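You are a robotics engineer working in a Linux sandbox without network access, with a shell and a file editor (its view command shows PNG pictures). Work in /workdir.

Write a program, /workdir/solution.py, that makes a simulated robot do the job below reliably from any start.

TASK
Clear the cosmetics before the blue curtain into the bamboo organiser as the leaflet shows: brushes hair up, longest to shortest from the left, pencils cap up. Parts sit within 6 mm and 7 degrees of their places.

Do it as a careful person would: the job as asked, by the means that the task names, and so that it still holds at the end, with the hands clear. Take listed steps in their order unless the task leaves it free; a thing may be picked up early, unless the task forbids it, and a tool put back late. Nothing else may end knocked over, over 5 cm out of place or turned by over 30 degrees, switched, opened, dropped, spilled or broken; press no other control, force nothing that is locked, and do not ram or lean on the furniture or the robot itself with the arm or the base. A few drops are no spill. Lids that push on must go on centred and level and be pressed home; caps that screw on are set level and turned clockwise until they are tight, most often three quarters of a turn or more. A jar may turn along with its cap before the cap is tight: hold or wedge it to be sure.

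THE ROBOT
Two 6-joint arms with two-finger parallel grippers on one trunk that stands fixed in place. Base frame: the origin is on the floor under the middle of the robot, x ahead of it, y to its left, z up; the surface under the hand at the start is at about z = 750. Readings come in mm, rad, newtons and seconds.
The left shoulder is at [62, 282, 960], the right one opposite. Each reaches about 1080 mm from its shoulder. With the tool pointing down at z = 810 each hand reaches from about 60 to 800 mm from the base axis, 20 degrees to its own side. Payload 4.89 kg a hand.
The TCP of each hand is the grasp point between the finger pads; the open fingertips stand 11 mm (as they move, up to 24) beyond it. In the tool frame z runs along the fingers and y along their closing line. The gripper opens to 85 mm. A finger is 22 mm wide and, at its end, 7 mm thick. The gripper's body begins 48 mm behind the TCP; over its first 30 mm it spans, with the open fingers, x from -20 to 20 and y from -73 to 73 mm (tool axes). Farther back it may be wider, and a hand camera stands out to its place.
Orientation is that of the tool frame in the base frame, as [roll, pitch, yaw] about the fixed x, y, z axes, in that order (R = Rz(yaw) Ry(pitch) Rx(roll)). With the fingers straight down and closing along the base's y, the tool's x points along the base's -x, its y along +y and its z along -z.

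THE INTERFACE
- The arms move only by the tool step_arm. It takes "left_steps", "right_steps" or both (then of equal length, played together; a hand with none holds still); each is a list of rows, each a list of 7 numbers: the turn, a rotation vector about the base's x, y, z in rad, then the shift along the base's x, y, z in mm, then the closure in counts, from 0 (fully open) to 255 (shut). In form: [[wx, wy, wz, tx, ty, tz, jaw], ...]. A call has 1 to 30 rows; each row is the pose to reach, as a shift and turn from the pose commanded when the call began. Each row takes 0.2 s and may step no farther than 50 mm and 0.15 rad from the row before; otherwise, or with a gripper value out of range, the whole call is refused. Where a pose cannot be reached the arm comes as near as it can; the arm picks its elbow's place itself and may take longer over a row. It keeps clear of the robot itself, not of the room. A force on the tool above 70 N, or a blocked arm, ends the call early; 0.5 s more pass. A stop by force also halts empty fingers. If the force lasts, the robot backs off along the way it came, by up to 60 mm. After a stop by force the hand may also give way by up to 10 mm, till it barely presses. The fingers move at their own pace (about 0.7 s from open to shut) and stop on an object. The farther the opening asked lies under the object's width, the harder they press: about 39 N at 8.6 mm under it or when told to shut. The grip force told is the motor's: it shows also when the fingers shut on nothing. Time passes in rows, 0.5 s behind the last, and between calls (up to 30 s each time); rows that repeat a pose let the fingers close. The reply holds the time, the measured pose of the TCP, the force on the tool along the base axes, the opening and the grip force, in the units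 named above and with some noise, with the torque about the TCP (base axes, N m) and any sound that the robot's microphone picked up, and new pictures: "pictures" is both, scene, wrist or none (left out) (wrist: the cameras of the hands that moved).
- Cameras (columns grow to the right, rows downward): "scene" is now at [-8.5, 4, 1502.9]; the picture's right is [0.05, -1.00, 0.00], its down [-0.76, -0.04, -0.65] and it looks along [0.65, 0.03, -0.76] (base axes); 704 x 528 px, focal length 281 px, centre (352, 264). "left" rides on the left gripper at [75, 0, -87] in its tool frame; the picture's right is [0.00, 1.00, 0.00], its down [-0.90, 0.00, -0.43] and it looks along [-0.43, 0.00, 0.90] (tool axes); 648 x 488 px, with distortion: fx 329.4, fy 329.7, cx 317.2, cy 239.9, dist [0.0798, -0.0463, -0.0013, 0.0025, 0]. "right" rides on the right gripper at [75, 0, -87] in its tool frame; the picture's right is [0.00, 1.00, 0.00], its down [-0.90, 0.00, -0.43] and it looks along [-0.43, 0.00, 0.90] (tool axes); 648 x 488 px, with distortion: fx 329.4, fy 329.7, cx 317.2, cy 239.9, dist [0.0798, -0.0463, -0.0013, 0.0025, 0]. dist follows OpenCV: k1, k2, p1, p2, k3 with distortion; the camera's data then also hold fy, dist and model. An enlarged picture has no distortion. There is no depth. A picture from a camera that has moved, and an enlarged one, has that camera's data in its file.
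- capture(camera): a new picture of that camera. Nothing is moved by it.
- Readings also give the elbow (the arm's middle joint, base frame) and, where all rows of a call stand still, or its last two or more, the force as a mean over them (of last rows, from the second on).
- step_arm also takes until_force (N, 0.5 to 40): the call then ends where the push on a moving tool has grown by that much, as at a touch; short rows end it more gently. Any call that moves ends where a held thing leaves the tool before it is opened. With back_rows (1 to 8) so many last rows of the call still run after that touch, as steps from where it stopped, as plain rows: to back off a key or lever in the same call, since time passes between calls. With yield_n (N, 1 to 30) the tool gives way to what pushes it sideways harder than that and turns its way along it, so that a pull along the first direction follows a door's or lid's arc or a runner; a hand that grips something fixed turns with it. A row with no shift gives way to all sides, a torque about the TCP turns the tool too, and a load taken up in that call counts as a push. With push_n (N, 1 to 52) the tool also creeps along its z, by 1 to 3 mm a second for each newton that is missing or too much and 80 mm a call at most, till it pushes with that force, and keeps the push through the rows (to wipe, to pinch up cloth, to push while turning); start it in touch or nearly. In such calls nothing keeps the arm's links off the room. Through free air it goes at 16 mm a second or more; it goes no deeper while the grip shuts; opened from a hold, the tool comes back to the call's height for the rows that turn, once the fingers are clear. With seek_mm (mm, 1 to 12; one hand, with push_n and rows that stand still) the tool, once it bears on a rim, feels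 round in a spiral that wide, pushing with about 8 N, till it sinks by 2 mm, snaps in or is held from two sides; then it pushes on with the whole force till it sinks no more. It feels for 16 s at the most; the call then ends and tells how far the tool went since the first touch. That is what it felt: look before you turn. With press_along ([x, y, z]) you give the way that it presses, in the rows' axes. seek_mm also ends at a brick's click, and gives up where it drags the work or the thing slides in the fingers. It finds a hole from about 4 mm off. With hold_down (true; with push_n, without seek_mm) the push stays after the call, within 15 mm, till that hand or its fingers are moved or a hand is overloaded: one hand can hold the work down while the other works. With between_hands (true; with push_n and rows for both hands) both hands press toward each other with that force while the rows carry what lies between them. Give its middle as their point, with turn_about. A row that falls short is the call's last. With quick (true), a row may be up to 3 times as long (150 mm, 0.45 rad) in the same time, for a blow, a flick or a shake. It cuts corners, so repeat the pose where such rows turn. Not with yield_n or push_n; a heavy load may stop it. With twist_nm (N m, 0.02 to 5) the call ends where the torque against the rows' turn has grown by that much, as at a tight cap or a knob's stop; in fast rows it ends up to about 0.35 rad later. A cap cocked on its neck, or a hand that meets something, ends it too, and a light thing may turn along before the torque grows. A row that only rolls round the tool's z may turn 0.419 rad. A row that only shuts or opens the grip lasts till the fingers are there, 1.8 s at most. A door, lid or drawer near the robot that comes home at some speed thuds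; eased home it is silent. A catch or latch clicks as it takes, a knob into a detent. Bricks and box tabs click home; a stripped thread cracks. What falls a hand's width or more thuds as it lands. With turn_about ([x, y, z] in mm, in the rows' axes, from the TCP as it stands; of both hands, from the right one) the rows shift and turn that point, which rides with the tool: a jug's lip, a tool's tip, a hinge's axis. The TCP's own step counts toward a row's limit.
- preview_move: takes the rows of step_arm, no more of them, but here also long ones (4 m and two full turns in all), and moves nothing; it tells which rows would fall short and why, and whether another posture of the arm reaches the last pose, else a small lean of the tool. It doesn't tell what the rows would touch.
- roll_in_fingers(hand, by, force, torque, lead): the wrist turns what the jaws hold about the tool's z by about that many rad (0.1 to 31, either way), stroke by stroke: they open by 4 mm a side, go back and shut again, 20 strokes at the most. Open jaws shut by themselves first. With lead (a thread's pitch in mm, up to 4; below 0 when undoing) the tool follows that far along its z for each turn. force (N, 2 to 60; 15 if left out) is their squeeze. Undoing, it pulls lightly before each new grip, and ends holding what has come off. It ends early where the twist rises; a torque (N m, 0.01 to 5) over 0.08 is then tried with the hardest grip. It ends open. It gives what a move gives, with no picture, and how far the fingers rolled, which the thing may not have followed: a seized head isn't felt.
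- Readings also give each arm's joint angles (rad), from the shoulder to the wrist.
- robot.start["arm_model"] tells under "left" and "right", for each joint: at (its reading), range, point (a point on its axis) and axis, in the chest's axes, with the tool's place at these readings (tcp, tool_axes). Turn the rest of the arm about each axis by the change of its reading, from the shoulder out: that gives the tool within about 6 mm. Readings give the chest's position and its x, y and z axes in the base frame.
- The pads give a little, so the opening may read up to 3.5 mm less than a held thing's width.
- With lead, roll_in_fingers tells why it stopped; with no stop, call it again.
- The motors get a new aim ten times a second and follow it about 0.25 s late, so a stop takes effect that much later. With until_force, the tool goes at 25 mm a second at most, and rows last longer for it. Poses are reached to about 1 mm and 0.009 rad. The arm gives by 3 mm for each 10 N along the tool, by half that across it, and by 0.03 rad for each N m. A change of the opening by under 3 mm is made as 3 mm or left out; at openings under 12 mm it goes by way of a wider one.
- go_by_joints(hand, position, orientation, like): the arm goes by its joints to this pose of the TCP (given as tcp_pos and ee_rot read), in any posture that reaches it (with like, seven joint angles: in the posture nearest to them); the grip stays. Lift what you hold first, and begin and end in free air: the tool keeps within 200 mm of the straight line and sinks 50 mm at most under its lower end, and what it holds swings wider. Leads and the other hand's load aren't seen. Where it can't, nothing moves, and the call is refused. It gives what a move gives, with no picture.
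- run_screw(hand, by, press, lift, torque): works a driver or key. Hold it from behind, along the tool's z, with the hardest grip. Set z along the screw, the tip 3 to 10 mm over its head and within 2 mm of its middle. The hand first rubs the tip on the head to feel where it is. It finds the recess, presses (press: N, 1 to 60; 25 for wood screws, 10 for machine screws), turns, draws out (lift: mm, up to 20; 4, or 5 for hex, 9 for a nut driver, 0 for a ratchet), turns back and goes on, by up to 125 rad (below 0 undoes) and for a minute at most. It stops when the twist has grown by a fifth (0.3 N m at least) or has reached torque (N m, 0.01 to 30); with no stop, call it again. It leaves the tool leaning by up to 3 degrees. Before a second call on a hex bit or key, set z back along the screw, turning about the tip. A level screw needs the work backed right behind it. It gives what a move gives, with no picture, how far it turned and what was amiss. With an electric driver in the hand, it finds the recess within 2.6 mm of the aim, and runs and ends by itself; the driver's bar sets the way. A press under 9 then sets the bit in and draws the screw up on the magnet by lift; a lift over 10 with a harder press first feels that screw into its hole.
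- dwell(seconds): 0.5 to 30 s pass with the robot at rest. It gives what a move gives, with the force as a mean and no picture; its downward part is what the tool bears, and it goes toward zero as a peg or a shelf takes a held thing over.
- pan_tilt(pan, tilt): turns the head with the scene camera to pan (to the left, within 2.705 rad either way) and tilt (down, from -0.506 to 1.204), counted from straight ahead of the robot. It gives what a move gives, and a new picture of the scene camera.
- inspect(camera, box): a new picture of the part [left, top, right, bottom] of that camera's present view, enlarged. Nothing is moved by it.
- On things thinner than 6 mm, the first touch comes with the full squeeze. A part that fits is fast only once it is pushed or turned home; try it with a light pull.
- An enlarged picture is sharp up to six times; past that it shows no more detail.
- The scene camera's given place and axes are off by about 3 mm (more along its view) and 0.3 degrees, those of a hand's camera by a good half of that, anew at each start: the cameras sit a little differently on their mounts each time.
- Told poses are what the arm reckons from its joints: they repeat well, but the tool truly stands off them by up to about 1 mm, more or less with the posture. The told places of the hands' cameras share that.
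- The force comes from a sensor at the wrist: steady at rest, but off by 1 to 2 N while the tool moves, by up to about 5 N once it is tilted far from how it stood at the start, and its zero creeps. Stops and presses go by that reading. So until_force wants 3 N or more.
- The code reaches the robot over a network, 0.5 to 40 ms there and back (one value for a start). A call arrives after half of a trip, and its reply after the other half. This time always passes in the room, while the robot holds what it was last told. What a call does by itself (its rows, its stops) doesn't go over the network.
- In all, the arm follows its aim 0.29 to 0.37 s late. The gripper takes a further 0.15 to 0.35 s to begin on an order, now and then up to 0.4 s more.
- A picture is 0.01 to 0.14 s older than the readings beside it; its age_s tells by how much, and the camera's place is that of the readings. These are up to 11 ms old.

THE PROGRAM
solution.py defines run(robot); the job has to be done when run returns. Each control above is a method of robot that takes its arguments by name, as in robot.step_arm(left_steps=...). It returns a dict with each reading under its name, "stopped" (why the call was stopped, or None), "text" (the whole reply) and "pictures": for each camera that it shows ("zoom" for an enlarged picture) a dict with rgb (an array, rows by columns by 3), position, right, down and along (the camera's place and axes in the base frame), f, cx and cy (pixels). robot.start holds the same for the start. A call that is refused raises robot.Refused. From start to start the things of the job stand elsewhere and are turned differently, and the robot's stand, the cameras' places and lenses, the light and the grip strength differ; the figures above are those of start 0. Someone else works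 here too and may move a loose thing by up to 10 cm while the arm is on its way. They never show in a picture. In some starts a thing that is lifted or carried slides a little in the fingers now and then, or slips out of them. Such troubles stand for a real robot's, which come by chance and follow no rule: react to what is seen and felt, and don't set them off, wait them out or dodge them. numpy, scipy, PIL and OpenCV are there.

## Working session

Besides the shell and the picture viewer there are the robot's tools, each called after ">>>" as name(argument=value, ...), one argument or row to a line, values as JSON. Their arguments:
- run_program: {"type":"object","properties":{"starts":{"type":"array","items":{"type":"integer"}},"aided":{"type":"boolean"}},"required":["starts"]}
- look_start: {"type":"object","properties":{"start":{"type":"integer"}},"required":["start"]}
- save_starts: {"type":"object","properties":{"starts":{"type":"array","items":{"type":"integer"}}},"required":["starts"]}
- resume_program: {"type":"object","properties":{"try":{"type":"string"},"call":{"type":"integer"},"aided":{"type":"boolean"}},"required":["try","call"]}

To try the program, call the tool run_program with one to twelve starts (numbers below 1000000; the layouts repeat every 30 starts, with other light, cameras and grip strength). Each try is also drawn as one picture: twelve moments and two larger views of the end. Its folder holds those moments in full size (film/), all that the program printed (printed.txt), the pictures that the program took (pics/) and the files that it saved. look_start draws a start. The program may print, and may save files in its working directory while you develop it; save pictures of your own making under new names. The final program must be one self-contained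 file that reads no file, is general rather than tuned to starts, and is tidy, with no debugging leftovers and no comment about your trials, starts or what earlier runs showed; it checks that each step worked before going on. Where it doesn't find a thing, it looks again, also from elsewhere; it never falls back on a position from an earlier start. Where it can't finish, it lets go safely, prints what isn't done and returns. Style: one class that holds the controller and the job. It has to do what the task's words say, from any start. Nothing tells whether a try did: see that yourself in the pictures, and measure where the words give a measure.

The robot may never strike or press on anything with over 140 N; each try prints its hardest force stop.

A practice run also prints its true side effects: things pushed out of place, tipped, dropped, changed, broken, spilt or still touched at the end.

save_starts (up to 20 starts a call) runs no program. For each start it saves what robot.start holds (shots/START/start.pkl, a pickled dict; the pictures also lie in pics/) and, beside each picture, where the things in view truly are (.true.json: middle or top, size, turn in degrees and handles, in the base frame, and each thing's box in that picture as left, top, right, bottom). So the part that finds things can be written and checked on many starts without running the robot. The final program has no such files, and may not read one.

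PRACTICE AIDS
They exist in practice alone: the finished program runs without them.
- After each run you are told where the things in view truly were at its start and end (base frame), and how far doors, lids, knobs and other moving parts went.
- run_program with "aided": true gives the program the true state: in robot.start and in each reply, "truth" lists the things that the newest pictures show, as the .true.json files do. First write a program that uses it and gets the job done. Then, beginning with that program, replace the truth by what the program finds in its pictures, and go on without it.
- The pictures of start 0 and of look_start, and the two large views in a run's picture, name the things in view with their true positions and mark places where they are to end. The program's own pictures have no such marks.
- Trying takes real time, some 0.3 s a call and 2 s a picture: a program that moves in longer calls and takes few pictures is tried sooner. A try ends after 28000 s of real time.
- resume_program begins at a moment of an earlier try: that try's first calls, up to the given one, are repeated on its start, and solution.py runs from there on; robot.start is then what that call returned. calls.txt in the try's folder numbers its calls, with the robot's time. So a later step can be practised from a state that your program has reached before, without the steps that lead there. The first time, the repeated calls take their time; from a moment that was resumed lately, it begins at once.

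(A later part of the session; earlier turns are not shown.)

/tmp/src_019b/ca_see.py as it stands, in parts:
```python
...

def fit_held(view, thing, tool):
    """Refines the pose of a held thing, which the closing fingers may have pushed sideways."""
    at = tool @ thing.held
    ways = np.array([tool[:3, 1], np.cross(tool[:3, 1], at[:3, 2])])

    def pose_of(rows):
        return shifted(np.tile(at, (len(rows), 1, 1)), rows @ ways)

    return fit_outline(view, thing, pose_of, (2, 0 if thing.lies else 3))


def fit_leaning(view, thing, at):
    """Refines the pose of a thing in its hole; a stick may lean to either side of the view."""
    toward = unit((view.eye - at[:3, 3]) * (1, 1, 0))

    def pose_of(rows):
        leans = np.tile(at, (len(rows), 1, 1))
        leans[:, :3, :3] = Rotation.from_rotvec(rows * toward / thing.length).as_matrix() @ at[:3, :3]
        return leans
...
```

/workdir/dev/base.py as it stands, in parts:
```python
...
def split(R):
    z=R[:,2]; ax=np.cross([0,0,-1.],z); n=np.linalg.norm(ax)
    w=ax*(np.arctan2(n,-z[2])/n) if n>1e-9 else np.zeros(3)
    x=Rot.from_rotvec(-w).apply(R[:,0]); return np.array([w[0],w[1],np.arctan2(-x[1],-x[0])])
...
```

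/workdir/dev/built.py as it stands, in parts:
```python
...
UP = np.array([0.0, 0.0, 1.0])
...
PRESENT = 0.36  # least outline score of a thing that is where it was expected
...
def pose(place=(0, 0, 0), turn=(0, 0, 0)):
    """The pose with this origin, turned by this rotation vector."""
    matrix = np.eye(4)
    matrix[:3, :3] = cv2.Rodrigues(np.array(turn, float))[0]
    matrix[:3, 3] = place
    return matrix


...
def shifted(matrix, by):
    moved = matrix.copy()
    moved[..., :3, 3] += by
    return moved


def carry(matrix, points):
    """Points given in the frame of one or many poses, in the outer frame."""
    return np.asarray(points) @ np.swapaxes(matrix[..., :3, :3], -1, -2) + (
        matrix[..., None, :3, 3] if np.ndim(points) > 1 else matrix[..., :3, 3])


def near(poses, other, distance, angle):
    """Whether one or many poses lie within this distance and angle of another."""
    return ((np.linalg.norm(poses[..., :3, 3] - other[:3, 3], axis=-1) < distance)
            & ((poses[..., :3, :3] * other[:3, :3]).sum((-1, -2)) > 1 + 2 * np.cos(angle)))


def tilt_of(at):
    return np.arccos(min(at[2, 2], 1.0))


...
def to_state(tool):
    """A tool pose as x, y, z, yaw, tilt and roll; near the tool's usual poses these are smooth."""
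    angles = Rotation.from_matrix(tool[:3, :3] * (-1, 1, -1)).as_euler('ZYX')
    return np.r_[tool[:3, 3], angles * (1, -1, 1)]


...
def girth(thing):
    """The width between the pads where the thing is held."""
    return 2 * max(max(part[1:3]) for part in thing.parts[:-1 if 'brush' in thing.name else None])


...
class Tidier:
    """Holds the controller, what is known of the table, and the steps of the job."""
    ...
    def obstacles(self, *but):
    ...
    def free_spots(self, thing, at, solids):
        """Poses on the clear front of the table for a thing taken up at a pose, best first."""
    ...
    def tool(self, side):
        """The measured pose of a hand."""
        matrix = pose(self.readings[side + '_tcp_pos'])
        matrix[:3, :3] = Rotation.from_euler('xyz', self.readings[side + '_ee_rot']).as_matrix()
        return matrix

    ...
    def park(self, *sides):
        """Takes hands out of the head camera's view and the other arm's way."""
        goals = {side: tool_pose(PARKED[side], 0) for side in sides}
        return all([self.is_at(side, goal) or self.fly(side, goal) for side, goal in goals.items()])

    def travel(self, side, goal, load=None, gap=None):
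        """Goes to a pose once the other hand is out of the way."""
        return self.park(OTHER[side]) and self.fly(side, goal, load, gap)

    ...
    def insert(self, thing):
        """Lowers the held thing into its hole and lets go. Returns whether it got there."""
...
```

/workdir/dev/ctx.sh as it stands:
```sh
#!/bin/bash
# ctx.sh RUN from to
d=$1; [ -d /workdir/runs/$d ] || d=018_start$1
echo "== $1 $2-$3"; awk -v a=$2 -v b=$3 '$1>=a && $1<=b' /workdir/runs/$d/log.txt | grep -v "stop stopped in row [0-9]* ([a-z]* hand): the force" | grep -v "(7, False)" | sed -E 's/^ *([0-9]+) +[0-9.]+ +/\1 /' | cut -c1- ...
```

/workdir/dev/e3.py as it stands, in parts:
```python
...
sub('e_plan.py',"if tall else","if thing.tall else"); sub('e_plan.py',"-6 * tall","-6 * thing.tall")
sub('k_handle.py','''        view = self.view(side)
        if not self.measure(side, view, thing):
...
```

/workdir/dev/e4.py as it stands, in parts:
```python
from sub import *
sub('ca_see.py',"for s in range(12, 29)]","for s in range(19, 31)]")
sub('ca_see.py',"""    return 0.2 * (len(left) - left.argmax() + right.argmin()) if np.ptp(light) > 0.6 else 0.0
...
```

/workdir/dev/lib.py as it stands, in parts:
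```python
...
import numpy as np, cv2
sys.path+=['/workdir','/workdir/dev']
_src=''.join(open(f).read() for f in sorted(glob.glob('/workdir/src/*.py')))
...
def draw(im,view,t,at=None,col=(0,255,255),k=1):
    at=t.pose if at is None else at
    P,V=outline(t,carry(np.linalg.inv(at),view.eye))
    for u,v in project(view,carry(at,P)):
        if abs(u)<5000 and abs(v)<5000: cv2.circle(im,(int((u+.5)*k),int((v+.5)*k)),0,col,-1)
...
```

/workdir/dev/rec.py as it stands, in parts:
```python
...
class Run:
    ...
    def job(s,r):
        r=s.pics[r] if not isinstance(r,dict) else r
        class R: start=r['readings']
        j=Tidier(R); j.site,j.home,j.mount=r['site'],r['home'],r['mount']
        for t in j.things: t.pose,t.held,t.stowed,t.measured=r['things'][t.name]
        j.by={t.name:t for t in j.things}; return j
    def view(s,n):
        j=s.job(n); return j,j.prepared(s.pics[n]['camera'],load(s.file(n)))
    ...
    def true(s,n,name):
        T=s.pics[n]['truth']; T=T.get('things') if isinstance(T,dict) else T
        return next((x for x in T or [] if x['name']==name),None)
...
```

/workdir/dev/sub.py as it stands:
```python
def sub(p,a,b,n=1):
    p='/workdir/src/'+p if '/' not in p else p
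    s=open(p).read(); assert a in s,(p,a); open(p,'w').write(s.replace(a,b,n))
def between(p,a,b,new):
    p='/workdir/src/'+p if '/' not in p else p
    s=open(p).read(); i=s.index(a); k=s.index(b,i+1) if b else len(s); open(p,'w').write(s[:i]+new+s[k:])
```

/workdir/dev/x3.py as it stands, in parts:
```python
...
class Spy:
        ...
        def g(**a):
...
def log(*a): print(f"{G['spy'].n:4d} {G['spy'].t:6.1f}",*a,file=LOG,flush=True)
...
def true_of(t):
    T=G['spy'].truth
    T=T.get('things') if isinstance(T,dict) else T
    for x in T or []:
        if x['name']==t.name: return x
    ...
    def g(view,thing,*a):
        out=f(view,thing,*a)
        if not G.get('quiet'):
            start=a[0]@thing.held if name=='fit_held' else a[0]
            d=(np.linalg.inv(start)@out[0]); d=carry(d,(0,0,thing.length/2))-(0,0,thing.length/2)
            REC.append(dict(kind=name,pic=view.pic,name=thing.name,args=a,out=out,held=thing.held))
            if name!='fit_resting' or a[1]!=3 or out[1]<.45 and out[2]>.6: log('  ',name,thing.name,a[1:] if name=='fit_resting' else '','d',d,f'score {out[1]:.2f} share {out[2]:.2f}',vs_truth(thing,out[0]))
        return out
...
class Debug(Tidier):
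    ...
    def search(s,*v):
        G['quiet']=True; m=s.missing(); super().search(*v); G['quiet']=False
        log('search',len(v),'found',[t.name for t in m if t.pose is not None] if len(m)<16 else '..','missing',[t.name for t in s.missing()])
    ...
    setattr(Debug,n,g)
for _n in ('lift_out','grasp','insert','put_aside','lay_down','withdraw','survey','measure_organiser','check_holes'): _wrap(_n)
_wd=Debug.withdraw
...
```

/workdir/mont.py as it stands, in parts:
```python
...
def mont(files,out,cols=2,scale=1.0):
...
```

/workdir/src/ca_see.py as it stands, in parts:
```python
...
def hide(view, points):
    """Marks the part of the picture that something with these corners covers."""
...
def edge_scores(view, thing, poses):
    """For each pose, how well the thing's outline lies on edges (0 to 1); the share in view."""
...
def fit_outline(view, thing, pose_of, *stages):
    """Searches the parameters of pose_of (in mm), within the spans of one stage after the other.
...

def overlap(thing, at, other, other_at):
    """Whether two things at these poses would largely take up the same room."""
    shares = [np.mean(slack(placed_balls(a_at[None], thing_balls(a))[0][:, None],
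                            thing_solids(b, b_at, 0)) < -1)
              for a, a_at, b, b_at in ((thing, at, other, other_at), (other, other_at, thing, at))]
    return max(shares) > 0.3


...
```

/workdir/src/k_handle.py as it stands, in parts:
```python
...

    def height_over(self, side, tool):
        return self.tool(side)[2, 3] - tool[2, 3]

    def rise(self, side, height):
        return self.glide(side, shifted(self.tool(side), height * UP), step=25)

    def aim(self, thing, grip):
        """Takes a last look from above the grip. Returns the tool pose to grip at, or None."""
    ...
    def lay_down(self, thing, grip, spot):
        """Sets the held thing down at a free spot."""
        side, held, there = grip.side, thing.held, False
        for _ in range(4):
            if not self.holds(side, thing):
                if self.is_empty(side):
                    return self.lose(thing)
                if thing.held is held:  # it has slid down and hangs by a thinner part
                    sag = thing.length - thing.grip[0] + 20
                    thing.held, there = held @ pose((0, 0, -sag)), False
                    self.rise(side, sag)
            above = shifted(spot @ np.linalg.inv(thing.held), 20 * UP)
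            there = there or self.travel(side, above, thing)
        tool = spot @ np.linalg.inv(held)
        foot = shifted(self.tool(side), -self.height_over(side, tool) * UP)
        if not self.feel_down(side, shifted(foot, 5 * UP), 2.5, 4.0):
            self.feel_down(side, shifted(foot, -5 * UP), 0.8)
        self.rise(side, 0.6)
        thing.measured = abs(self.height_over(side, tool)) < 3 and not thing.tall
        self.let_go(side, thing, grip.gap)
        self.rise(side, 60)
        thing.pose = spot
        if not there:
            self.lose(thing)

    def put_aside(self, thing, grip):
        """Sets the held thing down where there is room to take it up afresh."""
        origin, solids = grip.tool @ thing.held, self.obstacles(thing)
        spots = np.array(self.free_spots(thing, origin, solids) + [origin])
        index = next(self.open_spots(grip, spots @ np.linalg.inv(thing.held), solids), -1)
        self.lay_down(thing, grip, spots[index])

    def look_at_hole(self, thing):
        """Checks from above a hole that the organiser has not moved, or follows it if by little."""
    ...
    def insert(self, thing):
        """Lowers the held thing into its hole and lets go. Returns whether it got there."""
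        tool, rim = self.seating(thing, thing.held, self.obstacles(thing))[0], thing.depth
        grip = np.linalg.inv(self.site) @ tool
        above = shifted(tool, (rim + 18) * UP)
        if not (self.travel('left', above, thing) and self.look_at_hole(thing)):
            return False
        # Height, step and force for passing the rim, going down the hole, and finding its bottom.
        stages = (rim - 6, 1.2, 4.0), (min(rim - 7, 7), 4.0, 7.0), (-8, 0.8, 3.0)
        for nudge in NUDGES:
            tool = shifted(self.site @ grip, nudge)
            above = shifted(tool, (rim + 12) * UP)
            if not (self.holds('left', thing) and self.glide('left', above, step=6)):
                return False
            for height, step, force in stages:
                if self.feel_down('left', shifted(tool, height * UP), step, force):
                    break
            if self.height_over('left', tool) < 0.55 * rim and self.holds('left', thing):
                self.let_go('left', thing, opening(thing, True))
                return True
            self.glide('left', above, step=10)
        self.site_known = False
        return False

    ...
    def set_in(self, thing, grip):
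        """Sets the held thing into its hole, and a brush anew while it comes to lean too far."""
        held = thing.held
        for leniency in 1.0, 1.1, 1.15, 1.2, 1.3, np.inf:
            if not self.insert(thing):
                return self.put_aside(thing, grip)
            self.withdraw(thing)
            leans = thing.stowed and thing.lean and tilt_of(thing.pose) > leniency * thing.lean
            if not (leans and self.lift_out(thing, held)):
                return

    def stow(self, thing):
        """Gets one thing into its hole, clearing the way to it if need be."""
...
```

View /workdir/pics/a.png

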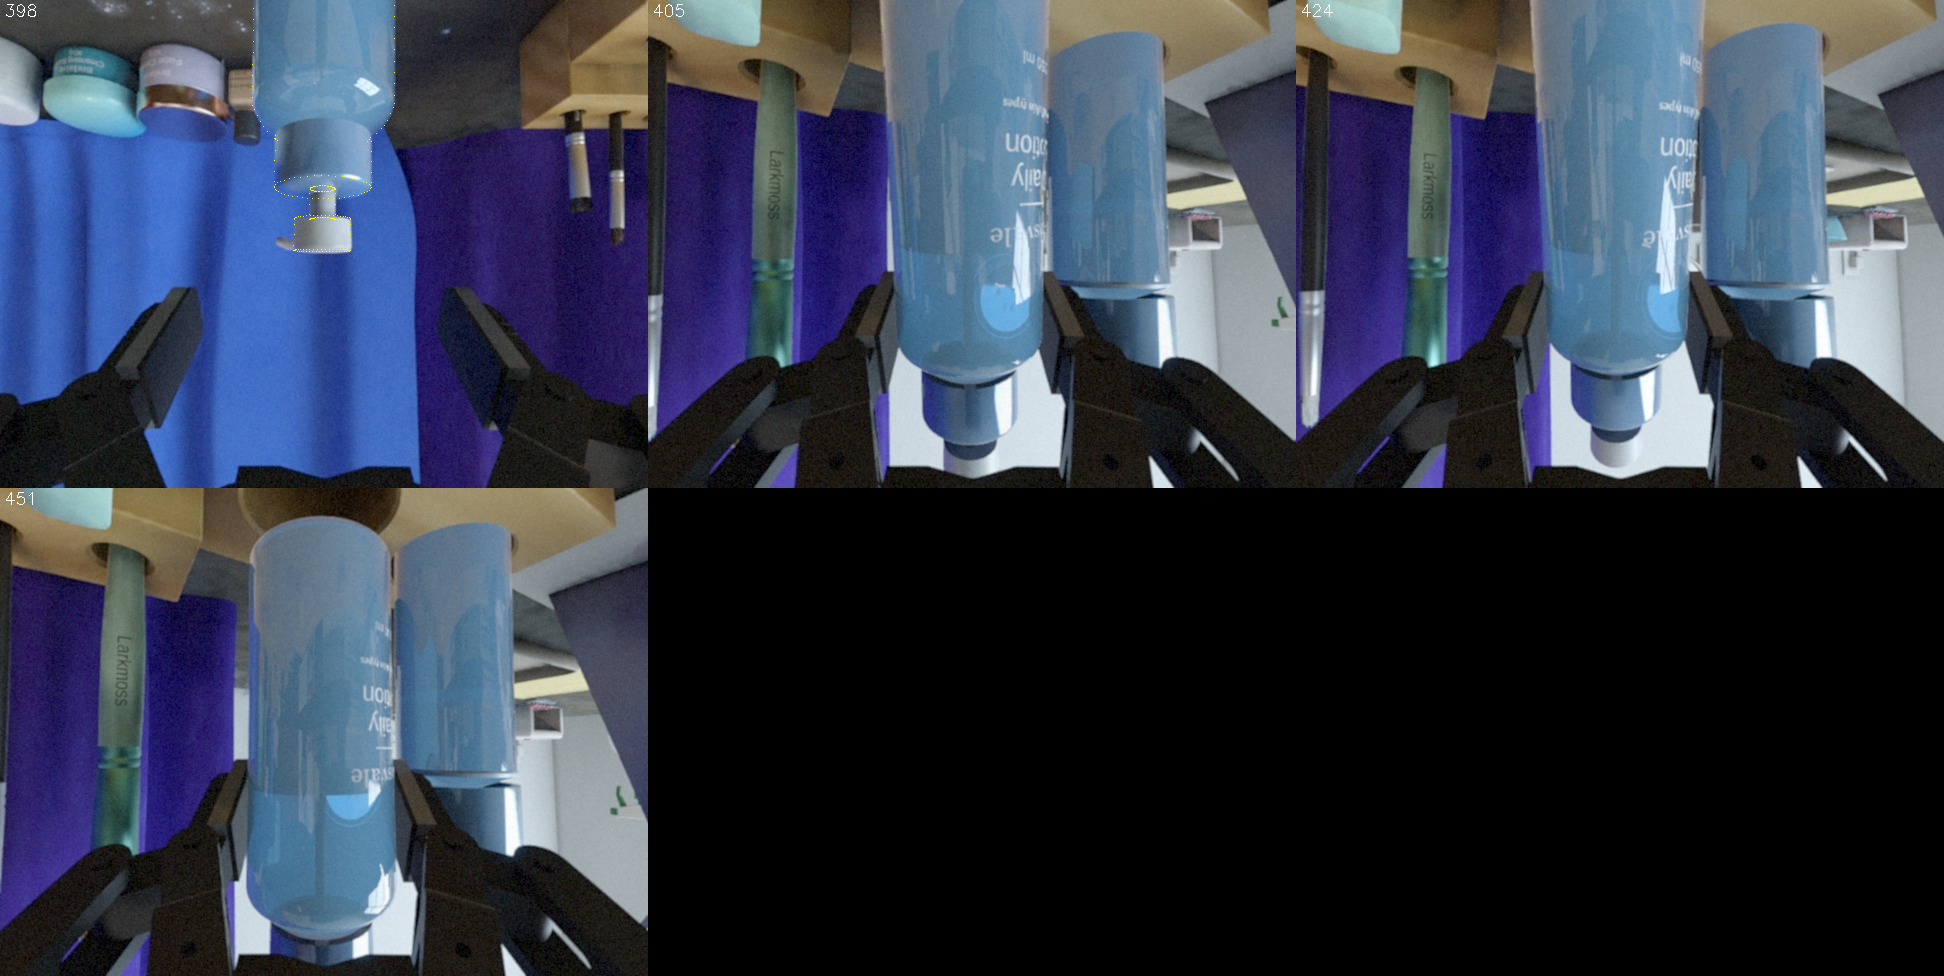

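```bash
cd /workdir; export OMP_NUM_THREADS=1 OPENBLAS_NUM_THREADS=1; cat > dev/q5.py <<'E'
# slide of held things in the fingers at look_at_hole pictures: truth - expected
from rec import *
for d in sorted(sum([glob.glob(f'/workdir/runs/{p}_*') for p in sys.argv[1:]],[])):
    R=Run(d); out=[]
    for n,r in R.pics.items():
        j=R.job(n)
        for t in j.things:
            x=R.true(n,t.name)
            if t.held is not None and x and r['camera']=='left':
                at=j.tool('left')@t.held; size=max(x['size']) if t.lies else x['size'][2]
                zc={'lip balm':36,'eyeliner pen':50,'eyebrow pencil':39,'lip liner':42,'toner bottle':77,'lotion pump bottle':72,'face cream jar':20,'cleansing balm jar':17,'face powder jar':19,'foundation bottle':27,'powder brush':91,'eyeliner brush':86,'eyebrow brush':85,'blush brush':81,'lip brush':75,'eyeshadow brush':65}[t.name]
                e=np.array(x['centre'])-carry(at,(0,0,zc))
                if np.abs(e).max()>3.2 or x['tilt']>3: out.append(f"{n} {t.name} {np.round(e,0)} tilt {x['tilt']}")
    print(d[-12:],out)
E
cd dev; python3 q5.py 020 022 025; cd ..; dev/ctx.sh 025_start154 505 530 130 | grep -v "fit_resting"; dev/ctx.sh 025_start152 578 612 150 | grep -v "(1.5\|(7, F"
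```

```text
020_start102 []
020_start105 []
/020_start80 []
/020_start81 []
/020_start83 []
/020_start84 []
/020_start86 ['431 toner bottle [-1. -1. -4.] tilt 1']
/020_start89 []
/020_start90 []
/020_start93 ['386 toner bottle [-0. -0. -4.] tilt 1']
/020_start94 []
/020_start99 []
022_start121 []
022_start122 []
022_start125 []
022_start133 []
022_start136 []
022_start139 []
022_start142 []
022_start145 []
022_start147 []
022_start148 []
/022_start81 []
/022_start99 []
025_start150 ['512 foundation bottle [ 2.  0. -4.] tilt 1']
025_start151 []
025_start152 []
025_start153 []
025_start154 ['497 face powder jar [-0. -0. -4.] tilt 1']
025_start155 []
025_start156 []
025_start157 []
025_start158 ['405 lotion pump bottle [ -5.  -2. -19.] tilt 12', '424 lotion pump bottle [ -4.  -2. -19.] tilt 16']
025_start159 []
025_start160 []
025_start161 []
== 025_start154 505-530
510 feel (4.5, 4.0) False left to go [-0.  -0.2  0.1] F [-0.6  0.5  0.8]
511 GRASP foundation bottle True w 34.1 63.5
512 stop stopped in row 6 (left hand): the held thing left the tool; the comman [] [720.8 -96.8 827.7] [0.2 0.  0.5] 22.9
512 INSERT foundation bottle False w 22.9 63.5
519 feel (2.5, 4.0) True left to go [ 0.4  0.8 31. ] F [-0.4  0.7  1.5]
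522 LAY_DOWN foundation bottle None w 47.7 63.5
522 PUT_ASIDE foundation bottle None w 47.7 63.5
528 search 1 found [] missing []
== 025_start152 578-612
578 feel (0.8, 3.0) True left to go [ 0.2 -0.3  8.3] F [-0.1  0.4  0.6]
579 RELEASE cleansing balm jar foot [ 0.2 -0.2  0.3] lean [-0.1 -0.2]
579 INSERT cleansing balm jar True w 83.6 85.2
581 fit_resting cleansing balm jar (2.5, False) d [ 0.5 -0.8  0. ] score 0.78 share 1.00 true-est [ 0.9  0.2 -9.4] tilt 0 yaw -122.0
581 fit_leaning cleansing balm jar  d [ 0.5 -0.8  0. ] score 0.78 share 1.00 true-est [ 0.9  0.2 -9.4] tilt 0 yaw -122.0
581 WITHDRAW cleansing balm jar None w 83.6 85.2
581 PLAN face powder jar -> ('face powder jar', 'left', 'room 8.0 gap 75', array([ 824.7, -316.5,  791. ,  -49.7,   54.2,    0. ]), None) 0.0s
584 fit_resting face powder jar (8, False) d [0.1 0.4 0. ] score 0.48 share 0.80 true-est [ 1.2  0.2 -4.2] tilt 0 yaw -100.0
585 GRASP face powder jar False w 83.6 85.2
589 fit_resting face powder jar (8, True) d [-0.2  0.2  0. ] score 0.78 share 1.00 true-est [ 1.5  0.3 -4.2] tilt 0 yaw -100.0
590 PLAN face powder jar -> ('face powder jar', 'left', 'room 8.0 gap 75', array([ 825. , -316.6,  791. ,  -49.7,   54.2,    0. ]), None) 0.0s
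594 fit_resting face powder jar (8, False) d [0.1 0.4 0. ] score 0.48 share 0.79 true-est [ 0.9  0.2 -4.2] tilt 0 yaw -100.0
595 GRASP face powder jar False w 83.6 85.2
599 fit_resting face powder jar (8, True) d [-0.4  0.4  0. ] score 0.78 share 1.00 true-est [ 1.5  0.2 -4.2] tilt 0 yaw -100.0
600 PLAN face powder jar -> ('face powder jar', 'right', 'room 8.0 gap 75', array([ 825. , -316.7,  787. ,    0. ,   -0. ,    0. ]), array([681.7, -55
602 fit_resting face powder jar (8, False) d [-0.1  0.4  0. ] score 0.74 share 1.00 true-est [ 1.1  0.3 -4.2] tilt 0 yaw -100.0
606 feel (4.5, 4.0) False left to go [0.2 0.4 0.2] F [-1.6 -0.3 -1.3]
607 GRASP face powder jar True w 83.6 61.2
610 feel (2.5, 4.0) False left to go [0.1 0.  0.1] F [-1.5 -0.5 -2.7]
611 feel (0.8,) True left to go [0.3 0.2 5.1] F [-1.5 -0.6 -1.2]
```

```bash
cd /workdir; export OMP_NUM_THREADS=1 OPENBLAS_NUM_THREADS=1; cat > /tmp/e5.py <<'E'
import sys; sys.path.insert(0,'/workdir/dev')
from sub import *
sub('ca_see.py',"def overlap(thing",'''def fit_held(view, thing, tool):
    """Finds a held bottle's pose; it may have slid down and swung between the pads."""
    at, pads = tool @ thing.held, carry(tool, (0, 0, 6))

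    def pose_of(rows):
        swing, slide, shift = rows.T[..., None]
        swings = np.tile(pose(pads), (len(rows), 1, 1))
        swings[:, :3, :3] = Rotation.from_rotvec(swing / 30 * tool[:3, 1]).as_matrix()
        moves = 1.5 * slide * at[:3, 2] + shift * np.cross(tool[:3, 1], at[:3, 2])
        return swings @ shifted(np.tile(at, (len(rows), 1, 1)), moves - pads)

    fits = []
    for start in (0, 0, 0), (-8, -12, 0), (0, -12, 0), (8, -12, 0):
        fits.append(fit_outline(view, thing, lambda rows: pose_of(rows + start), (5, 6, 0), (2, 2, 3)))
    return max(fits, key=lambda fit: fit[1])


def overlap(thing''')
E
python3 /tmp/e5.py; dev/build.sh dev/x3.py; head -12 dev/lib.py; cat > dev/h1.py <<'E'
from rec import *
import time
ims=[]
for d in sorted(sum([glob.glob(f'/workdir/runs/{p}') for p in sys.argv[1:]],[])):
    R=Run(d); out=[]
    for n,r in R.pics.items():
        if r['camera']!='left' or not any(r['things'][k][1] is not None for k in ('toner bottle','lotion pump bottle')): continue
        j,v=R.view(n); t=next(t for t in j.things if t.held is not None); x=R.true(n,t.name)
        t0=time.time(); tool=j.tool('left'); at,sc,sh=fit_held(v,t,tool); dd=np.linalg.inv(tool@t.held)@at
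        s0=edge_scores(v,t,(tool@t.held)[None])[0][0]
        print(d[-8:],n,t.name[:5],'foot',np.round(dd[:3,3]),'tilt %.0f'%np.degrees(tilt_of(dd)),'true',x and x['tilt'],'sc %.2f (%.2f) sh %.2f'%(sc,s0,sh),'%.1fs'%(time.time()-t0))
        im=R.im(n); draw(im,v,t,at,(0,255,255),1); ims.append(im)
mont(ims[:6],'/workdir/pics/a.png',3)
E
cd dev; python3 h1.py 025_start158 025_start15[0-4] 020_start86
```

```text
import glob, json, os, sys
import numpy as np, cv2
sys.path+=['/workdir','/workdir/dev']
_src=''.join(open(f).read() for f in sorted(glob.glob('/workdir/src/*.py')))
open('/workdir/dev/built.py','w').write(_src)
from built import *
from pv import load, truth, OFF, gam
from mont import mont
np.set_printoptions(suppress=True,linewidth=170,precision=2)
def true_things(s):
    T=truth(s); out={}
    for n in THINGS:
_start86 431 toner foot [ 4.  0. -4.] tilt 1 true 1 sc 0.50 (0.36) sh 0.41 0.1s
_start86 467 lotio foot [1. 1. 2.] tilt 1 true 0 sc 0.69 (0.45) sh 0.38 0.2s
start150 400 toner foot [ 5. -3. -1.] tilt 3 true 1 sc 0.53 (0.28) sh 0.43 0.2s
start150 434 lotio foot [ 2.  1. -1.] tilt 2 true 0 sc 0.51 (0.48) sh 0.46 0.2s
start151 456 toner foot [ 3. -4. -1.] tilt 4 true 0 sc 0.55 (0.38) sh 0.41 0.1s
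start151 475 lotio foot [3. 2. 0.] tilt 2 true 0 sc 0.71 (0.48) sh 0.38 0.2s
start152 486 toner foot [ 4. -0.  0.] tilt 0 true 0 sc 0.54 (0.34) sh 0.43 0.2s
start152 521 lotio foot [ 1.  0. -0.] tilt 1 true 0 sc 0.66 (0.64) sh 0.38 0.1s
start153 391 toner foot [ 5. -0. -1.] tilt 3 true 0 sc 0.52 (0.32) sh 0.43 0.1s
start153 424 lotio foot [-1. -0.  2.] tilt 1 true 1 sc 0.68 (0.47) sh 0.37 0.2s
start154 386 toner foot [ 5. -2. -1.] tilt 3 true 1 sc 0.54 (0.36) sh 0.43 0.1s
start154 420 lotio foot [-0. -0.  3.] tilt 0 true 0 sc 0.72 (0.50) sh 0.38 0.2s
start158 372 toner foot [ 4.  0. -0.] tilt 2 true 0 sc 0.55 (0.45) sh 0.43 0.1s
start158 405 lotio foot [-11.  -7.  -7.] tilt 8 true 12 sc 0.58 (0.27) sh 0.38 0.2s
start158 424 lotio foot [-17.  -9.  -5.] tilt 10 true 16 sc 0.60 (0.27) sh 0.37 0.2s
start158 451 lotio foot [3. 2. 1.] tilt 3 true 1 sc 0.65 (0.46) sh 0.37 0.2s
```

```bash
cd /workdir/dev; export OMP_NUM_THREADS=1 OPENBLAS_NUM_THREADS=1; python3 h1.py 025_start158 025_start150 >/dev/null; python3 -c "
import cv2; im=cv2.imread('/workdir/pics/a.png'); h,w=488,648
t=[im[r*h:(r+1)*h,c*w+170:c*w+480] for r in (0,1) for c in range(3)]
import numpy as np; cv2.imwrite('/workdir/pics/a.png',np.hstack(t))"
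```

```text
(no output)
```

View /workdir/pics/a.png

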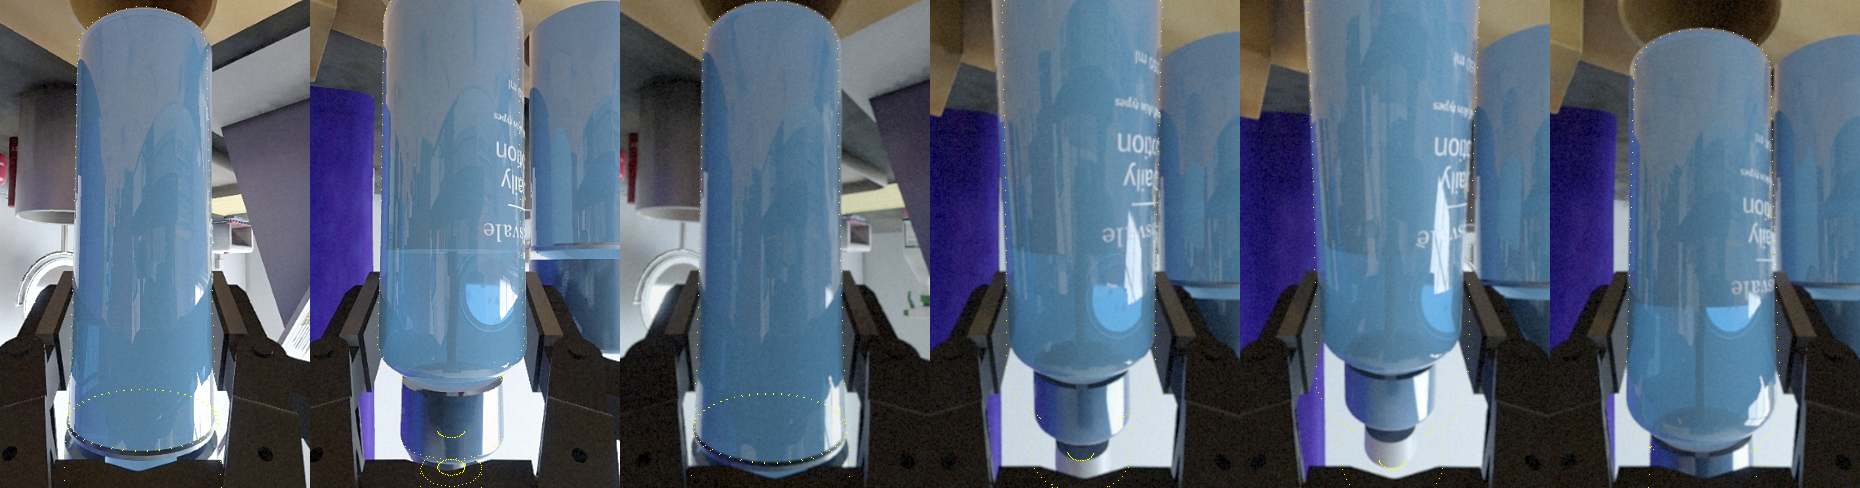

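```bash
cd /workdir; export OMP_NUM_THREADS=1 OPENBLAS_NUM_THREADS=1; cat > /tmp/e6.py <<'E'
import sys; sys.path.insert(0,'/workdir/dev')
from sub import *
sub('ca_see.py','''    at, pads = tool @ thing.held, carry(tool, (0, 0, 6))
''','''    at, pads, half = tool @ thing.held, carry(tool, (0, 0, 6)), girth(thing) / 2 + 1
    view = SimpleNamespace(**vars(view) | dict(free=np.ones_like(view.free)))
    for across, along in ((half, 60), (-48, 20)), ((-60, -half), (-48, 20)), ((-60, 60), (-85, -48)):
        hide(view, carry(tool, list(itertools.product((-12, 12), across, along))))
''')
E
python3 /tmp/e6.py; cd dev; python3 h1.py 025_start158 025_start15[0-4] 020_start86;  python3 h1.py 025_start158 025_start150 >/dev/null; python3 -c "
import cv2; im=cv2.imread('/workdir/pics/a.png'); h,w=488,648
t=[im[r*h:(r+1)*h,c*w+170:c*w+480] for r in (0,1) for c in range(3)]
import numpy as np; cv2.imwrite('/workdir/pics/a.png',np.hstack(t))"
```

```text
_start86 431 toner foot [ 5.  0. -4.] tilt 2 true 1 sc 0.50 (0.36) sh 0.68 0.1s
_start86 467 lotio foot [2. 1. 0.] tilt 1 true 0 sc 0.59 (0.45) sh 0.53 0.2s
start150 400 toner foot [ 5. -3. -2.] tilt 2 true 1 sc 0.46 (0.28) sh 0.63 0.1s
start150 434 lotio foot [ 1.  1. -1.] tilt 1 true 0 sc 0.54 (0.48) sh 0.51 0.2s
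start151 456 toner foot [ 3. -4. -1.] tilt 3 true 0 sc 0.49 (0.38) sh 0.60 0.1s
start151 475 lotio foot [ 3.  2. -0.] tilt 1 true 0 sc 0.64 (0.48) sh 0.53 0.2s
start152 486 toner foot [ 2. -0.  2.] tilt 1 true 0 sc 0.50 (0.34) sh 0.60 0.2s
start152 521 lotio foot [ 0.  0. -0.] tilt 0 true 0 sc 0.61 (0.64) sh 0.53 0.2s
start153 391 toner foot [ 5. -0. -1.] tilt 3 true 0 sc 0.44 (0.32) sh 0.61 0.1s
start153 424 lotio foot [1. 1. 0.] tilt 0 true 1 sc 0.64 (0.47) sh 0.53 0.2s
start154 386 toner foot [ 4. -1. -1.] tilt 1 true 1 sc 0.48 (0.36) sh 0.67 0.1s
start154 420 lotio foot [-1. -0.  3.] tilt 0 true 0 sc 0.62 (0.50) sh 0.49 0.2s
start158 372 toner foot [4. 0. 0.] tilt 2 true 0 sc 0.48 (0.45) sh 0.59 0.2s
start158 405 lotio foot [-14.  -9. -18.] tilt 11 true 12 sc 0.57 (0.27) sh 0.61 0.2s
start158 424 lotio foot [-24. -12. -20.] tilt 15 true 16 sc 0.56 (0.27) sh 0.62 0.2s
start158 451 lotio foot [4. 2. 0.] tilt 1 true 1 sc 0.60 (0.46) sh 0.53 0.2s
```

```bash
cd /workdir; export OMP_NUM_THREADS=1 OPENBLAS_NUM_THREADS=1; cat > /tmp/e7.py <<'E'
import sys; sys.path.insert(0,'/workdir/dev')
from sub import *
between('ca_see.py',"def fit_held(","def overlap(",'''def fit_held(view, thing, tool):
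    """Finds a held bottle's pose; it may have slid down and swung between the pads."""
    at, pads, half = tool @ thing.held, carry(tool, (0, 0, 6)), girth(thing) / 2 + 1
    view = SimpleNamespace(**vars(view) | dict(free=np.ones_like(view.free)))
    for y, z in ((half, 60), (-48, 20)), ((-60, -half), (-48, 20)), ((-60, 60), (-85, -48)):
        hide(view, carry(tool, list(itertools.product((-12, 12), y, z))))  # fingers and palm

    def fit_from(start):
        def pose_of(rows):
            swing, slide, shift = (rows + start).T[..., None]
            swings = np.tile(pose(pads), (len(rows), 1, 1))
            swings[:, :3, :3] = Rotation.from_rotvec(swing / 30 * tool[:3, 1]).as_matrix()
            moves = 1.5 * slide * at[:3, 2] + shift * np.cross(tool[:3, 1], at[:3, 2])
            return swings @ shifted(np.tile(at, (len(rows), 1, 1)), moves - pads)

        return fit_outline(view, thing, pose_of, (5, 6, 0), (2, 2, 3))

    starts = itertools.product((-10, 0, 10), (-3, -14), (0,))
    return max(map(fit_from, starts), key=lambda fit: fit[1])


''')
sub('k_handle.py',"    def height_over(",'''    def has_swung(self, side, thing):
        """Whether a tall bottle has moved in the fingers. If so, notes how and lifts it clear."""
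        if not thing.tall:
            return False
        tool = self.tool(side)
        at, score, _ = fit_held(self.view(side), thing, tool)
        if score < PRESENT + 0.08 or near(at, tool @ thing.held, 12, 0.1):
            return False
        thing.held = np.linalg.inv(tool) @ at
        self.rise(side, 25)
        return True

    def height_over(''')
sub('k_handle.py',"        tool = spot @ np.linalg.inv(held)\n","""        if thing.held is held and self.has_swung(side, thing):
            return self.put_aside(thing, grip, spot)
        tool = spot @ np.linalg.inv(held)
""")
sub('k_handle.py','''    def put_aside(self, thing, grip):
        """Sets the held thing down where there is room to take it up afresh."""
        origin, solids = grip.tool @ thing.held, self.obstacles(thing)
        spots = np.array(self.free_spots(thing, origin, solids) + [origin])''','''    def put_aside(self, thing, grip, last_resort):
        """Sets the held thing down where there is room to take it up afresh."""
        solids = self.obstacles(thing)
        spots = np.array(self.free_spots(thing, last_resort, solids) + [last_resort])''')
sub('k_handle.py',"return self.put_aside(thing, grip)\n            self.withdraw","return self.put_aside(thing, grip, grip.tool @ held)\n            self.withdraw")
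sub('k_handle.py',"""        if not (self.travel('left', above, thing) and self.look_at_hole(thing)):
            return False
""","""        if (not self.travel('left', above, thing) or self.has_swung('left', thing)
                or not self.look_at_hole(thing)):
            return False
""")
E
python3 /tmp/e7.py; sed -i "s/for _n in ('lift_out','grasp'/for _n in ('lift_out','grasp'/" dev/x3.py; cat >> dev/x3.py <<'E'
_fh=fit_held
def fit_held(view,t,tool):
    o=_fh(view,t,tool); d=np.linalg.inv(tool@t.held)@o[0]; x=true_of(t)
    log('   HELD',t.name,'foot',d[:3,3],'swing %.0f'%np.degrees(tilt_of(d)),'tilt %.0f'%np.degrees(tilt_of(o[0])),'true',x and x['tilt'],'score %.2f'%o[1])
    if not near(o[0],tool@t.held,12,.1): NOTE.append(f'swung {t.name}@{G["spy"].n}')
    return o
E
cat dev/x5.py; cat > dev/x6.py <<'E'
# test: bottles only, the first two grips of each are made as if it had slid and swung
def _work(s):
    for t in s.things:
        if t.tall: s.stow(t)
    s.park('right','left'); print([t.name for t in s.things if t.stowed])
Debug.work=_work
FAKE={}
def _aim(s,t,g):
    tool=Tidier.aim(s,t,g); FAKE['now']=None
    if tool is not None and t.tall and FAKE.get(t.name,0)<2:
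        k=FAKE[t.name]=FAKE.get(t.name,0)+1
        FAKE['now']=np.linalg.inv(tool)@t.pose
        h=(tool[:3,3]-t.pose[:3,3])[2]; up=min(19,(124 if 'toner' in t.name else 108)-h)
        ang=(-.28 if k==1 else .2)
        tool=shifted(tool@pose((0,0,6))@pose(turn=(0,ang,0))@pose((0,0,-6)),up*UP); log('FAKE',t.name,up,ang,to_state(tool)*[1,1,1,57,57,57])
    return tool
Debug.aim=_aim
_g=Debug.grasp
def _grasp(s,t,g):
    o=_g(s,t,g)
    if o and FAKE.get('now') is not None: t.held=FAKE['now']; s.rise(g.side,6)
    return o
Debug.grasp=_grasp
E
dev/build.sh dev/x3.py dev/x6.py; cd dev; python3 h1.py '020_*' '022_*' '025_*' | awk '{print}' > /tmp/h1.txt; wc -l /tmp/h1.txt; python3 - <<'E'
import re,numpy as np
for l in open('/tmp/h1.txt'):
    v=np.array(re.search(r'\[(.*)\]',l).group(1).split(),float); t=float(re.search(r'tilt (\d+)',l).group(1)); sc=float(re.search(r'sc ([\d.]+)',l).group(1))
    if np.linalg.norm(v)>7.5 or t>3 or sc<.45: print(l,end='')
E
```

```text
def _work(s):
    for t in s.things[:6]: s.stow(t)
Debug.work=_work
72 /tmp/h1.txt
_start84 430 lotio foot [ 8.  5. -2.] tilt 5 true 0 sc 0.53 (0.34) sh 0.49 0.2s
_start89 452 lotio foot [-4. -3.  2.] tilt 5 true 0 sc 0.59 (0.49) sh 0.64 0.2s
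start133 405 toner foot [ 37. -22.  17.] tilt 27 true 0 sc 0.41 (0.26) sh 0.28 0.2s
_start81 427 lotio foot [ 7.  5. -1.] tilt 7 true 1 sc 0.56 (0.38) sh 0.45 0.2s
start153 391 toner foot [ 5.  0. -1.] tilt 4 true 0 sc 0.44 (0.32) sh 0.61 0.2s
start158 405 lotio foot [-15.  -9. -18.] tilt 11 true 12 sc 0.57 (0.27) sh 0.61 0.2s
start158 424 lotio foot [-27. -14. -19.] tilt 17 true 16 sc 0.57 (0.27) sh 0.62 0.2s
```

```bash
cd /workdir; sed -i 's/near(at, tool @ thing.held, 12, 0.1)/near(at, tool @ thing.held, 14, 0.15)/' src/k_handle.py; sed -i 's/near(o\[0\],tool@t.held,12,.1)/near(o[0],tool@t.held,14,.15)/' dev/x3.py; dev/build.sh dev/x3.py dev/x6.py
```

```text
(no output)
```

>>> run_program(
  starts=[162,163,164,165],
  aided=true,
)

```text
start 162: the program ran to its end; ended at 349 s after 193 calls; force stops 0; side effects: none; picture: runs/026_start162/film.png
truly, at the start (base frame, mm): bamboo organiser middle [562.0, 365.0, 783.0], turned -90.0 degrees; face cream jar middle [696.0, -70.0, 770.0], turned -70.0 degrees; cleansing balm jar middle [698.0, -144.0, 767.0], turned -90.0 degrees; face powder jar middle [676.0, -216.0, 769.0], turned -100.0 degrees; foundation bottle middle [692.0, -18.0, 777.0], turned -84.0 degrees; toner bottle middle [540.0, -365.0, 827.0], turned -94.0 degrees; lotion pump bottle middle [721.0, -408.0, 822.0], turned 165.0 degrees; lip balm middle [533.0, 59.0, 757.0], turned -175.0 degrees; eyeliner pen middle [566.0, -171.0, 754.0], turned -14.0 degrees; eyebrow pencil middle [663.0, 163.0, 755.0], turned 69.0 degrees; lip liner middle [548.0, -6.0, 754.0], turned -179.0 degrees; powder brush middle [618.0, -101.0, 757.0], turned 120.0 degrees; eyeliner brush middle [604.0, 83.0, 753.0], turned -37.0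 degrees; eyebrow brush middle [649.0, 19.0, 756.0], turned -85.0 degrees; blush brush middle [681.0, -285.0, 757.0], turned 163.0 degrees; lip brush middle [571.0, -266.0, 753.0], turned 150.0 degrees
truly, at the end (base frame, mm): bamboo organiser middle [562.0, 365.0, 783.0], turned -90.0 degrees; face cream jar middle [695.0, -70.0, 770.0], turned -70.0 degrees; cleansing balm jar middle [700.0, -145.0, 767.0], turned -90.0 degrees; face powder jar middle [676.0, -216.0, 769.0], turned -100.0 degrees; foundation bottle middle [692.0, -17.0, 777.0], turned -84.0 degrees; toner bottle middle [614.0, 499.0, 833.0], turned -45.0 degrees; lotion pump bottle middle [614.0, 427.0, 828.0], turned -91.0 degrees; lip balm middle [533.0, 59.0, 757.0], turned -175.0 degrees; eyeliner pen middle [566.0, -171.0, 754.0], turned -14.0 degrees; eyebrow pencil middle [663.0, 163.0, 755.0], turned 69.0 degrees; lip liner middle [548.0, -6.0, 754.0], turned -179.0 degrees; powder brush middle [618.0, -101.0, 757.0], turned 120.0 degrees; eyeliner brush middle [604.0, 83.0, 753.0], turned -37.0 degrees; eyebrow brush middle [649.0, 19.0, 756.0], turned -85.0 degrees; blush brush middle [681.0, -285.0, 757.0], turned 163.0 degrees; lip brush middle [571.0, -266.0, 753.0], turned 150.0 degrees
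['toner bottle', 'lotion pump bottle']
t 349 calls 193 noroute@70; insert toner bottle failed@70; swung toner bottle@74; swung toner bottle@96; insert toner bottle failed@97; grasp lotion pump bottle failed@134; swung lotion pump bottle@158; insert lotion pump bottle failed@159

start 163: the program ran to its end; ended at 350 s after 204 calls; force stops 0; side effects: none; picture: runs/026_start163/film.png
truly, at the start (base frame, mm): bamboo organiser middle [512.0, 315.0, 783.0], turned -90.0 degrees; face cream jar middle [645.0, -120.0, 770.0], turned -70.0 degrees; cleansing balm jar middle [648.0, -194.0, 767.0], turned -90.0 degrees; face powder jar middle [626.0, -266.0, 769.0], turned -100.0 degrees; foundation bottle middle [642.0, -68.0, 777.0], turned -84.0 degrees; toner bottle middle [617.0, -440.0, 827.0], turned 177.0 degrees; lotion pump bottle middle [475.0, -425.0, 822.0], turned 59.0 degrees; lip balm middle [459.0, 21.0, 757.0], turned 174.0 degrees; eyeliner pen middle [463.0, -140.0, 754.0], turned -73.0 degrees; eyebrow pencil middle [605.0, 115.0, 755.0], turned 70.0 degrees; lip liner middle [453.0, -64.0, 754.0], turned -180.0 degrees; powder brush middle [568.0, -151.0, 757.0], turned 120.0 degrees; eyeliner brush middle [554.0, 33.0, 753.0], turned -37.0 degrees; eyebrow brush middle [599.0, -31.0, 756.0], turned -85.0 degrees; blush brush middle [631.0, -329.0, 757.0], turned 160.0 degrees; lip brush middle [496.0, -332.0, 753.0], turned 158.0 degrees
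truly, at the end (base frame, mm): bamboo organiser middle [512.0, 315.0, 783.0], turned -90.0 degrees; face cream jar middle [645.0, -120.0, 770.0], turned -70.0 degrees; cleansing balm jar middle [648.0, -194.0, 767.0], turned -90.0 degrees; face powder jar middle [626.0, -266.0, 769.0], turned -100.0 degrees; foundation bottle middle [642.0, -68.0, 777.0], turned -84.0 degrees; toner bottle middle [565.0, 451.0, 833.0], turned -98.0 degrees; lotion pump bottle middle [565.0, 381.0, 828.0], turned -91.0 degrees; lip balm middle [459.0, 21.0, 757.0], turned 174.0 degrees; eyeliner pen middle [463.0, -140.0, 754.0], turned -73.0 degrees; eyebrow pencil middle [605.0, 115.0, 755.0], turned 70.0 degrees; lip liner middle [453.0, -64.0, 754.0], turned -180.0 degrees; powder brush middle [568.0, -151.0, 757.0], turned 120.0 degrees; eyeliner brush middle [554.0, 33.0, 753.0], turned -37.0 degrees; eyebrow brush middle [599.0, -31.0, 756.0], turned -85.0 degrees; blush brush middle [631.0, -329.0, 757.0], turned 160.0 degrees; lip brush middle [496.0, -332.0, 753.0], turned 158.0 degrees
['toner bottle', 'lotion pump bottle']
t 350 calls 204 swung toner bottle@74; insert toner bottle failed@75; swung toner bottle@95; insert toner bottle failed@96; swung lotion pump bottle@136; grasp lotion pump bottle failed@154

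start 164: the program ran to its end; ended at 710 s after 390 calls; force stops 0; side effects: none; picture: runs/026_start164/film.png
truly, at the start (base frame, mm): bamboo organiser middle [612.0, 315.0, 783.0], turned -90.0 degrees; face cream jar middle [745.0, -120.0, 770.0], turned -70.0 degrees; cleansing balm jar middle [748.0, -194.0, 767.0], turned -90.0 degrees; face powder jar middle [726.0, -266.0, 769.0], turned -100.0 degrees; foundation bottle middle [742.0, -68.0, 777.0], turned -84.0 degrees; toner bottle middle [777.0, -412.0, 827.0], turned -102.0 degrees; lotion pump bottle middle [548.0, -447.0, 822.0], turned 10.0 degrees; lip balm middle [565.0, 16.0, 757.0], turned -176.0 degrees; eyeliner pen middle [565.0, -155.0, 754.0], turned -30.0 degrees; eyebrow pencil middle [704.0, 116.0, 755.0], turned 83.0 degrees; lip liner middle [621.0, -60.0, 754.0], turned -173.0 degrees; powder brush middle [668.0, -151.0, 757.0], turned 120.0 degrees; eyeliner brush middle [654.0, 33.0, 753.0], turned -43.0 degrees; eyebrow brush middle [699.0, -31.0, 756.0], turned -85.0 degrees; blush brush middle [731.0, -329.0, 757.0], turned 160.0 degrees; lip brush middle [637.0, -320.0, 753.0], turned 162.0 degrees
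truly, at the end (base frame, mm): bamboo organiser middle [612.0, 315.0, 783.0], turned -90.0 degrees; face cream jar middle [745.0, -120.0, 770.0], turned -70.0 degrees; cleansing balm jar middle [748.0, -194.0, 767.0], turned -90.0 degrees; face powder jar middle [726.0, -266.0, 769.0], turned -100.0 degrees; foundation bottle middle [742.0, -68.0, 777.0], turned -84.0 degrees; toner bottle middle [665.0, 449.0, 833.0], turned -82.0 degrees; lotion pump bottle middle [542.0, 70.0, 822.0], turned -119.0 degrees; lip balm middle [565.0, 16.0, 757.0], turned -176.0 degrees; eyeliner pen middle [565.0, -155.0, 754.0], turned -30.0 degrees; eyebrow pencil middle [704.0, 116.0, 755.0], turned 83.0 degrees; lip liner middle [621.0, -60.0, 754.0], turned -173.0 degrees; powder brush middle [668.0, -151.0, 757.0], turned 120.0 degrees; eyeliner brush middle [654.0, 33.0, 753.0], turned -43.0 degrees; eyebrow brush middle [699.0, -31.0, 756.0], turned -85.0 degrees; blush brush middle [731.0, -329.0, 757.0], turned 160.0 degrees; lip brush middle [637.0, -320.0, 753.0], turned 162.0 degrees
['toner bottle']
t 710 calls 390 swung toner bottle@76; swung toner bottle@99; insert toner bottle failed@100; swung lotion pump bottle@140; swung lotion pump bottle@162; insert lotion pump bottle failed@163; swung lotion pump bottle@184; insert lotion pump bottle failed@185; lose lotion pump bottle@195; swung lotion pump bottle@214; insert lotion pump bottle failed@215; swung lotion pump bottle@218; swung lotion pump bottle@257; insert lotion pump bottle failed@258; swung lotion pump bottle@261; insert lotion pump bottle failed@292; grasp lotion pump bottle failed@318; grasp lotion pump bottle failed@336; grasp lotion pump bottle failed@353; grasp lotion pump bottle failed@370; grasp lotion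 pump bottle failed@388

start 165: the program ran to its end; ended at 349 s after 208 calls; force stops 0; side effects: none; picture: runs/026_start165/film.png
truly, at the start (base frame, mm): bamboo organiser middle [563.0, 417.0, 783.0], turned -90.0 degrees; face cream jar middle [710.0, -26.0, 770.0], turned -76.0 degrees; cleansing balm jar middle [705.0, -100.0, 767.0], turned -95.0 degrees; face powder jar middle [559.0, -344.0, 769.0], turned 22.0 degrees; foundation bottle middle [692.0, 32.0, 777.0], turned -84.0 degrees; toner bottle middle [693.0, -309.0, 827.0], turned 177.0 degrees; lotion pump bottle middle [668.0, -392.0, 822.0], turned 1.0 degrees; lip balm middle [599.0, 85.0, 757.0], turned -174.0 degrees; eyeliner pen middle [525.0, -25.0, 754.0], turned -48.0 degrees; eyebrow pencil middle [632.0, 212.0, 755.0], turned 58.0 degrees; lip liner middle [571.0, 40.0, 754.0], turned -173.0 degrees; powder brush middle [618.0, -51.0, 757.0], turned 120.0 degrees; eyeliner brush middle [604.0, 133.0, 753.0], turned -37.0 degrees; eyebrow brush middle [649.0, 69.0, 756.0], turned -85.0 degrees; blush brush middle [618.0, -201.0, 757.0], turned 155.0 degrees; lip brush middle [595.0, -217.0, 753.0], turned 153.0 degrees
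truly, at the end (base frame, mm): bamboo organiser middle [563.0, 417.0, 783.0], turned -90.0 degrees; face cream jar middle [710.0, -26.0, 770.0], turned -76.0 degrees; cleansing balm jar middle [705.0, -100.0, 767.0], turned -95.0 degrees; face powder jar middle [559.0, -344.0, 769.0], turned 22.0 degrees; foundation bottle middle [692.0, 32.0, 777.0], turned -84.0 degrees; toner bottle middle [614.0, 551.0, 833.0], turned -132.0 degrees; lotion pump bottle middle [615.0, 481.0, 828.0], turned -86.0 degrees; lip balm middle [599.0, 85.0, 757.0], turned -174.0 degrees; eyeliner pen middle [525.0, -25.0, 754.0], turned -48.0 degrees; eyebrow pencil middle [632.0, 212.0, 755.0], turned 58.0 degrees; lip liner middle [571.0, 40.0, 754.0], turned -173.0 degrees; powder brush middle [618.0, -51.0, 757.0], turned 120.0 degrees; eyeliner brush middle [604.0, 133.0, 753.0], turned -37.0 degrees; eyebrow brush middle [649.0, 69.0, 756.0], turned -85.0 degrees; blush brush middle [618.0, -201.0, 757.0], turned 155.0 degrees; lip brush middle [595.0, -217.0, 753.0], turned 153.0 degrees
['toner bottle', 'lotion pump bottle']
t 349 calls 208 lose lip brush@35; swung toner bottle@89; insert toner bottle failed@90; swung toner bottle@111; insert toner bottle failed@112; swung lotion pump bottle@152; swung lotion pump bottle@175
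```

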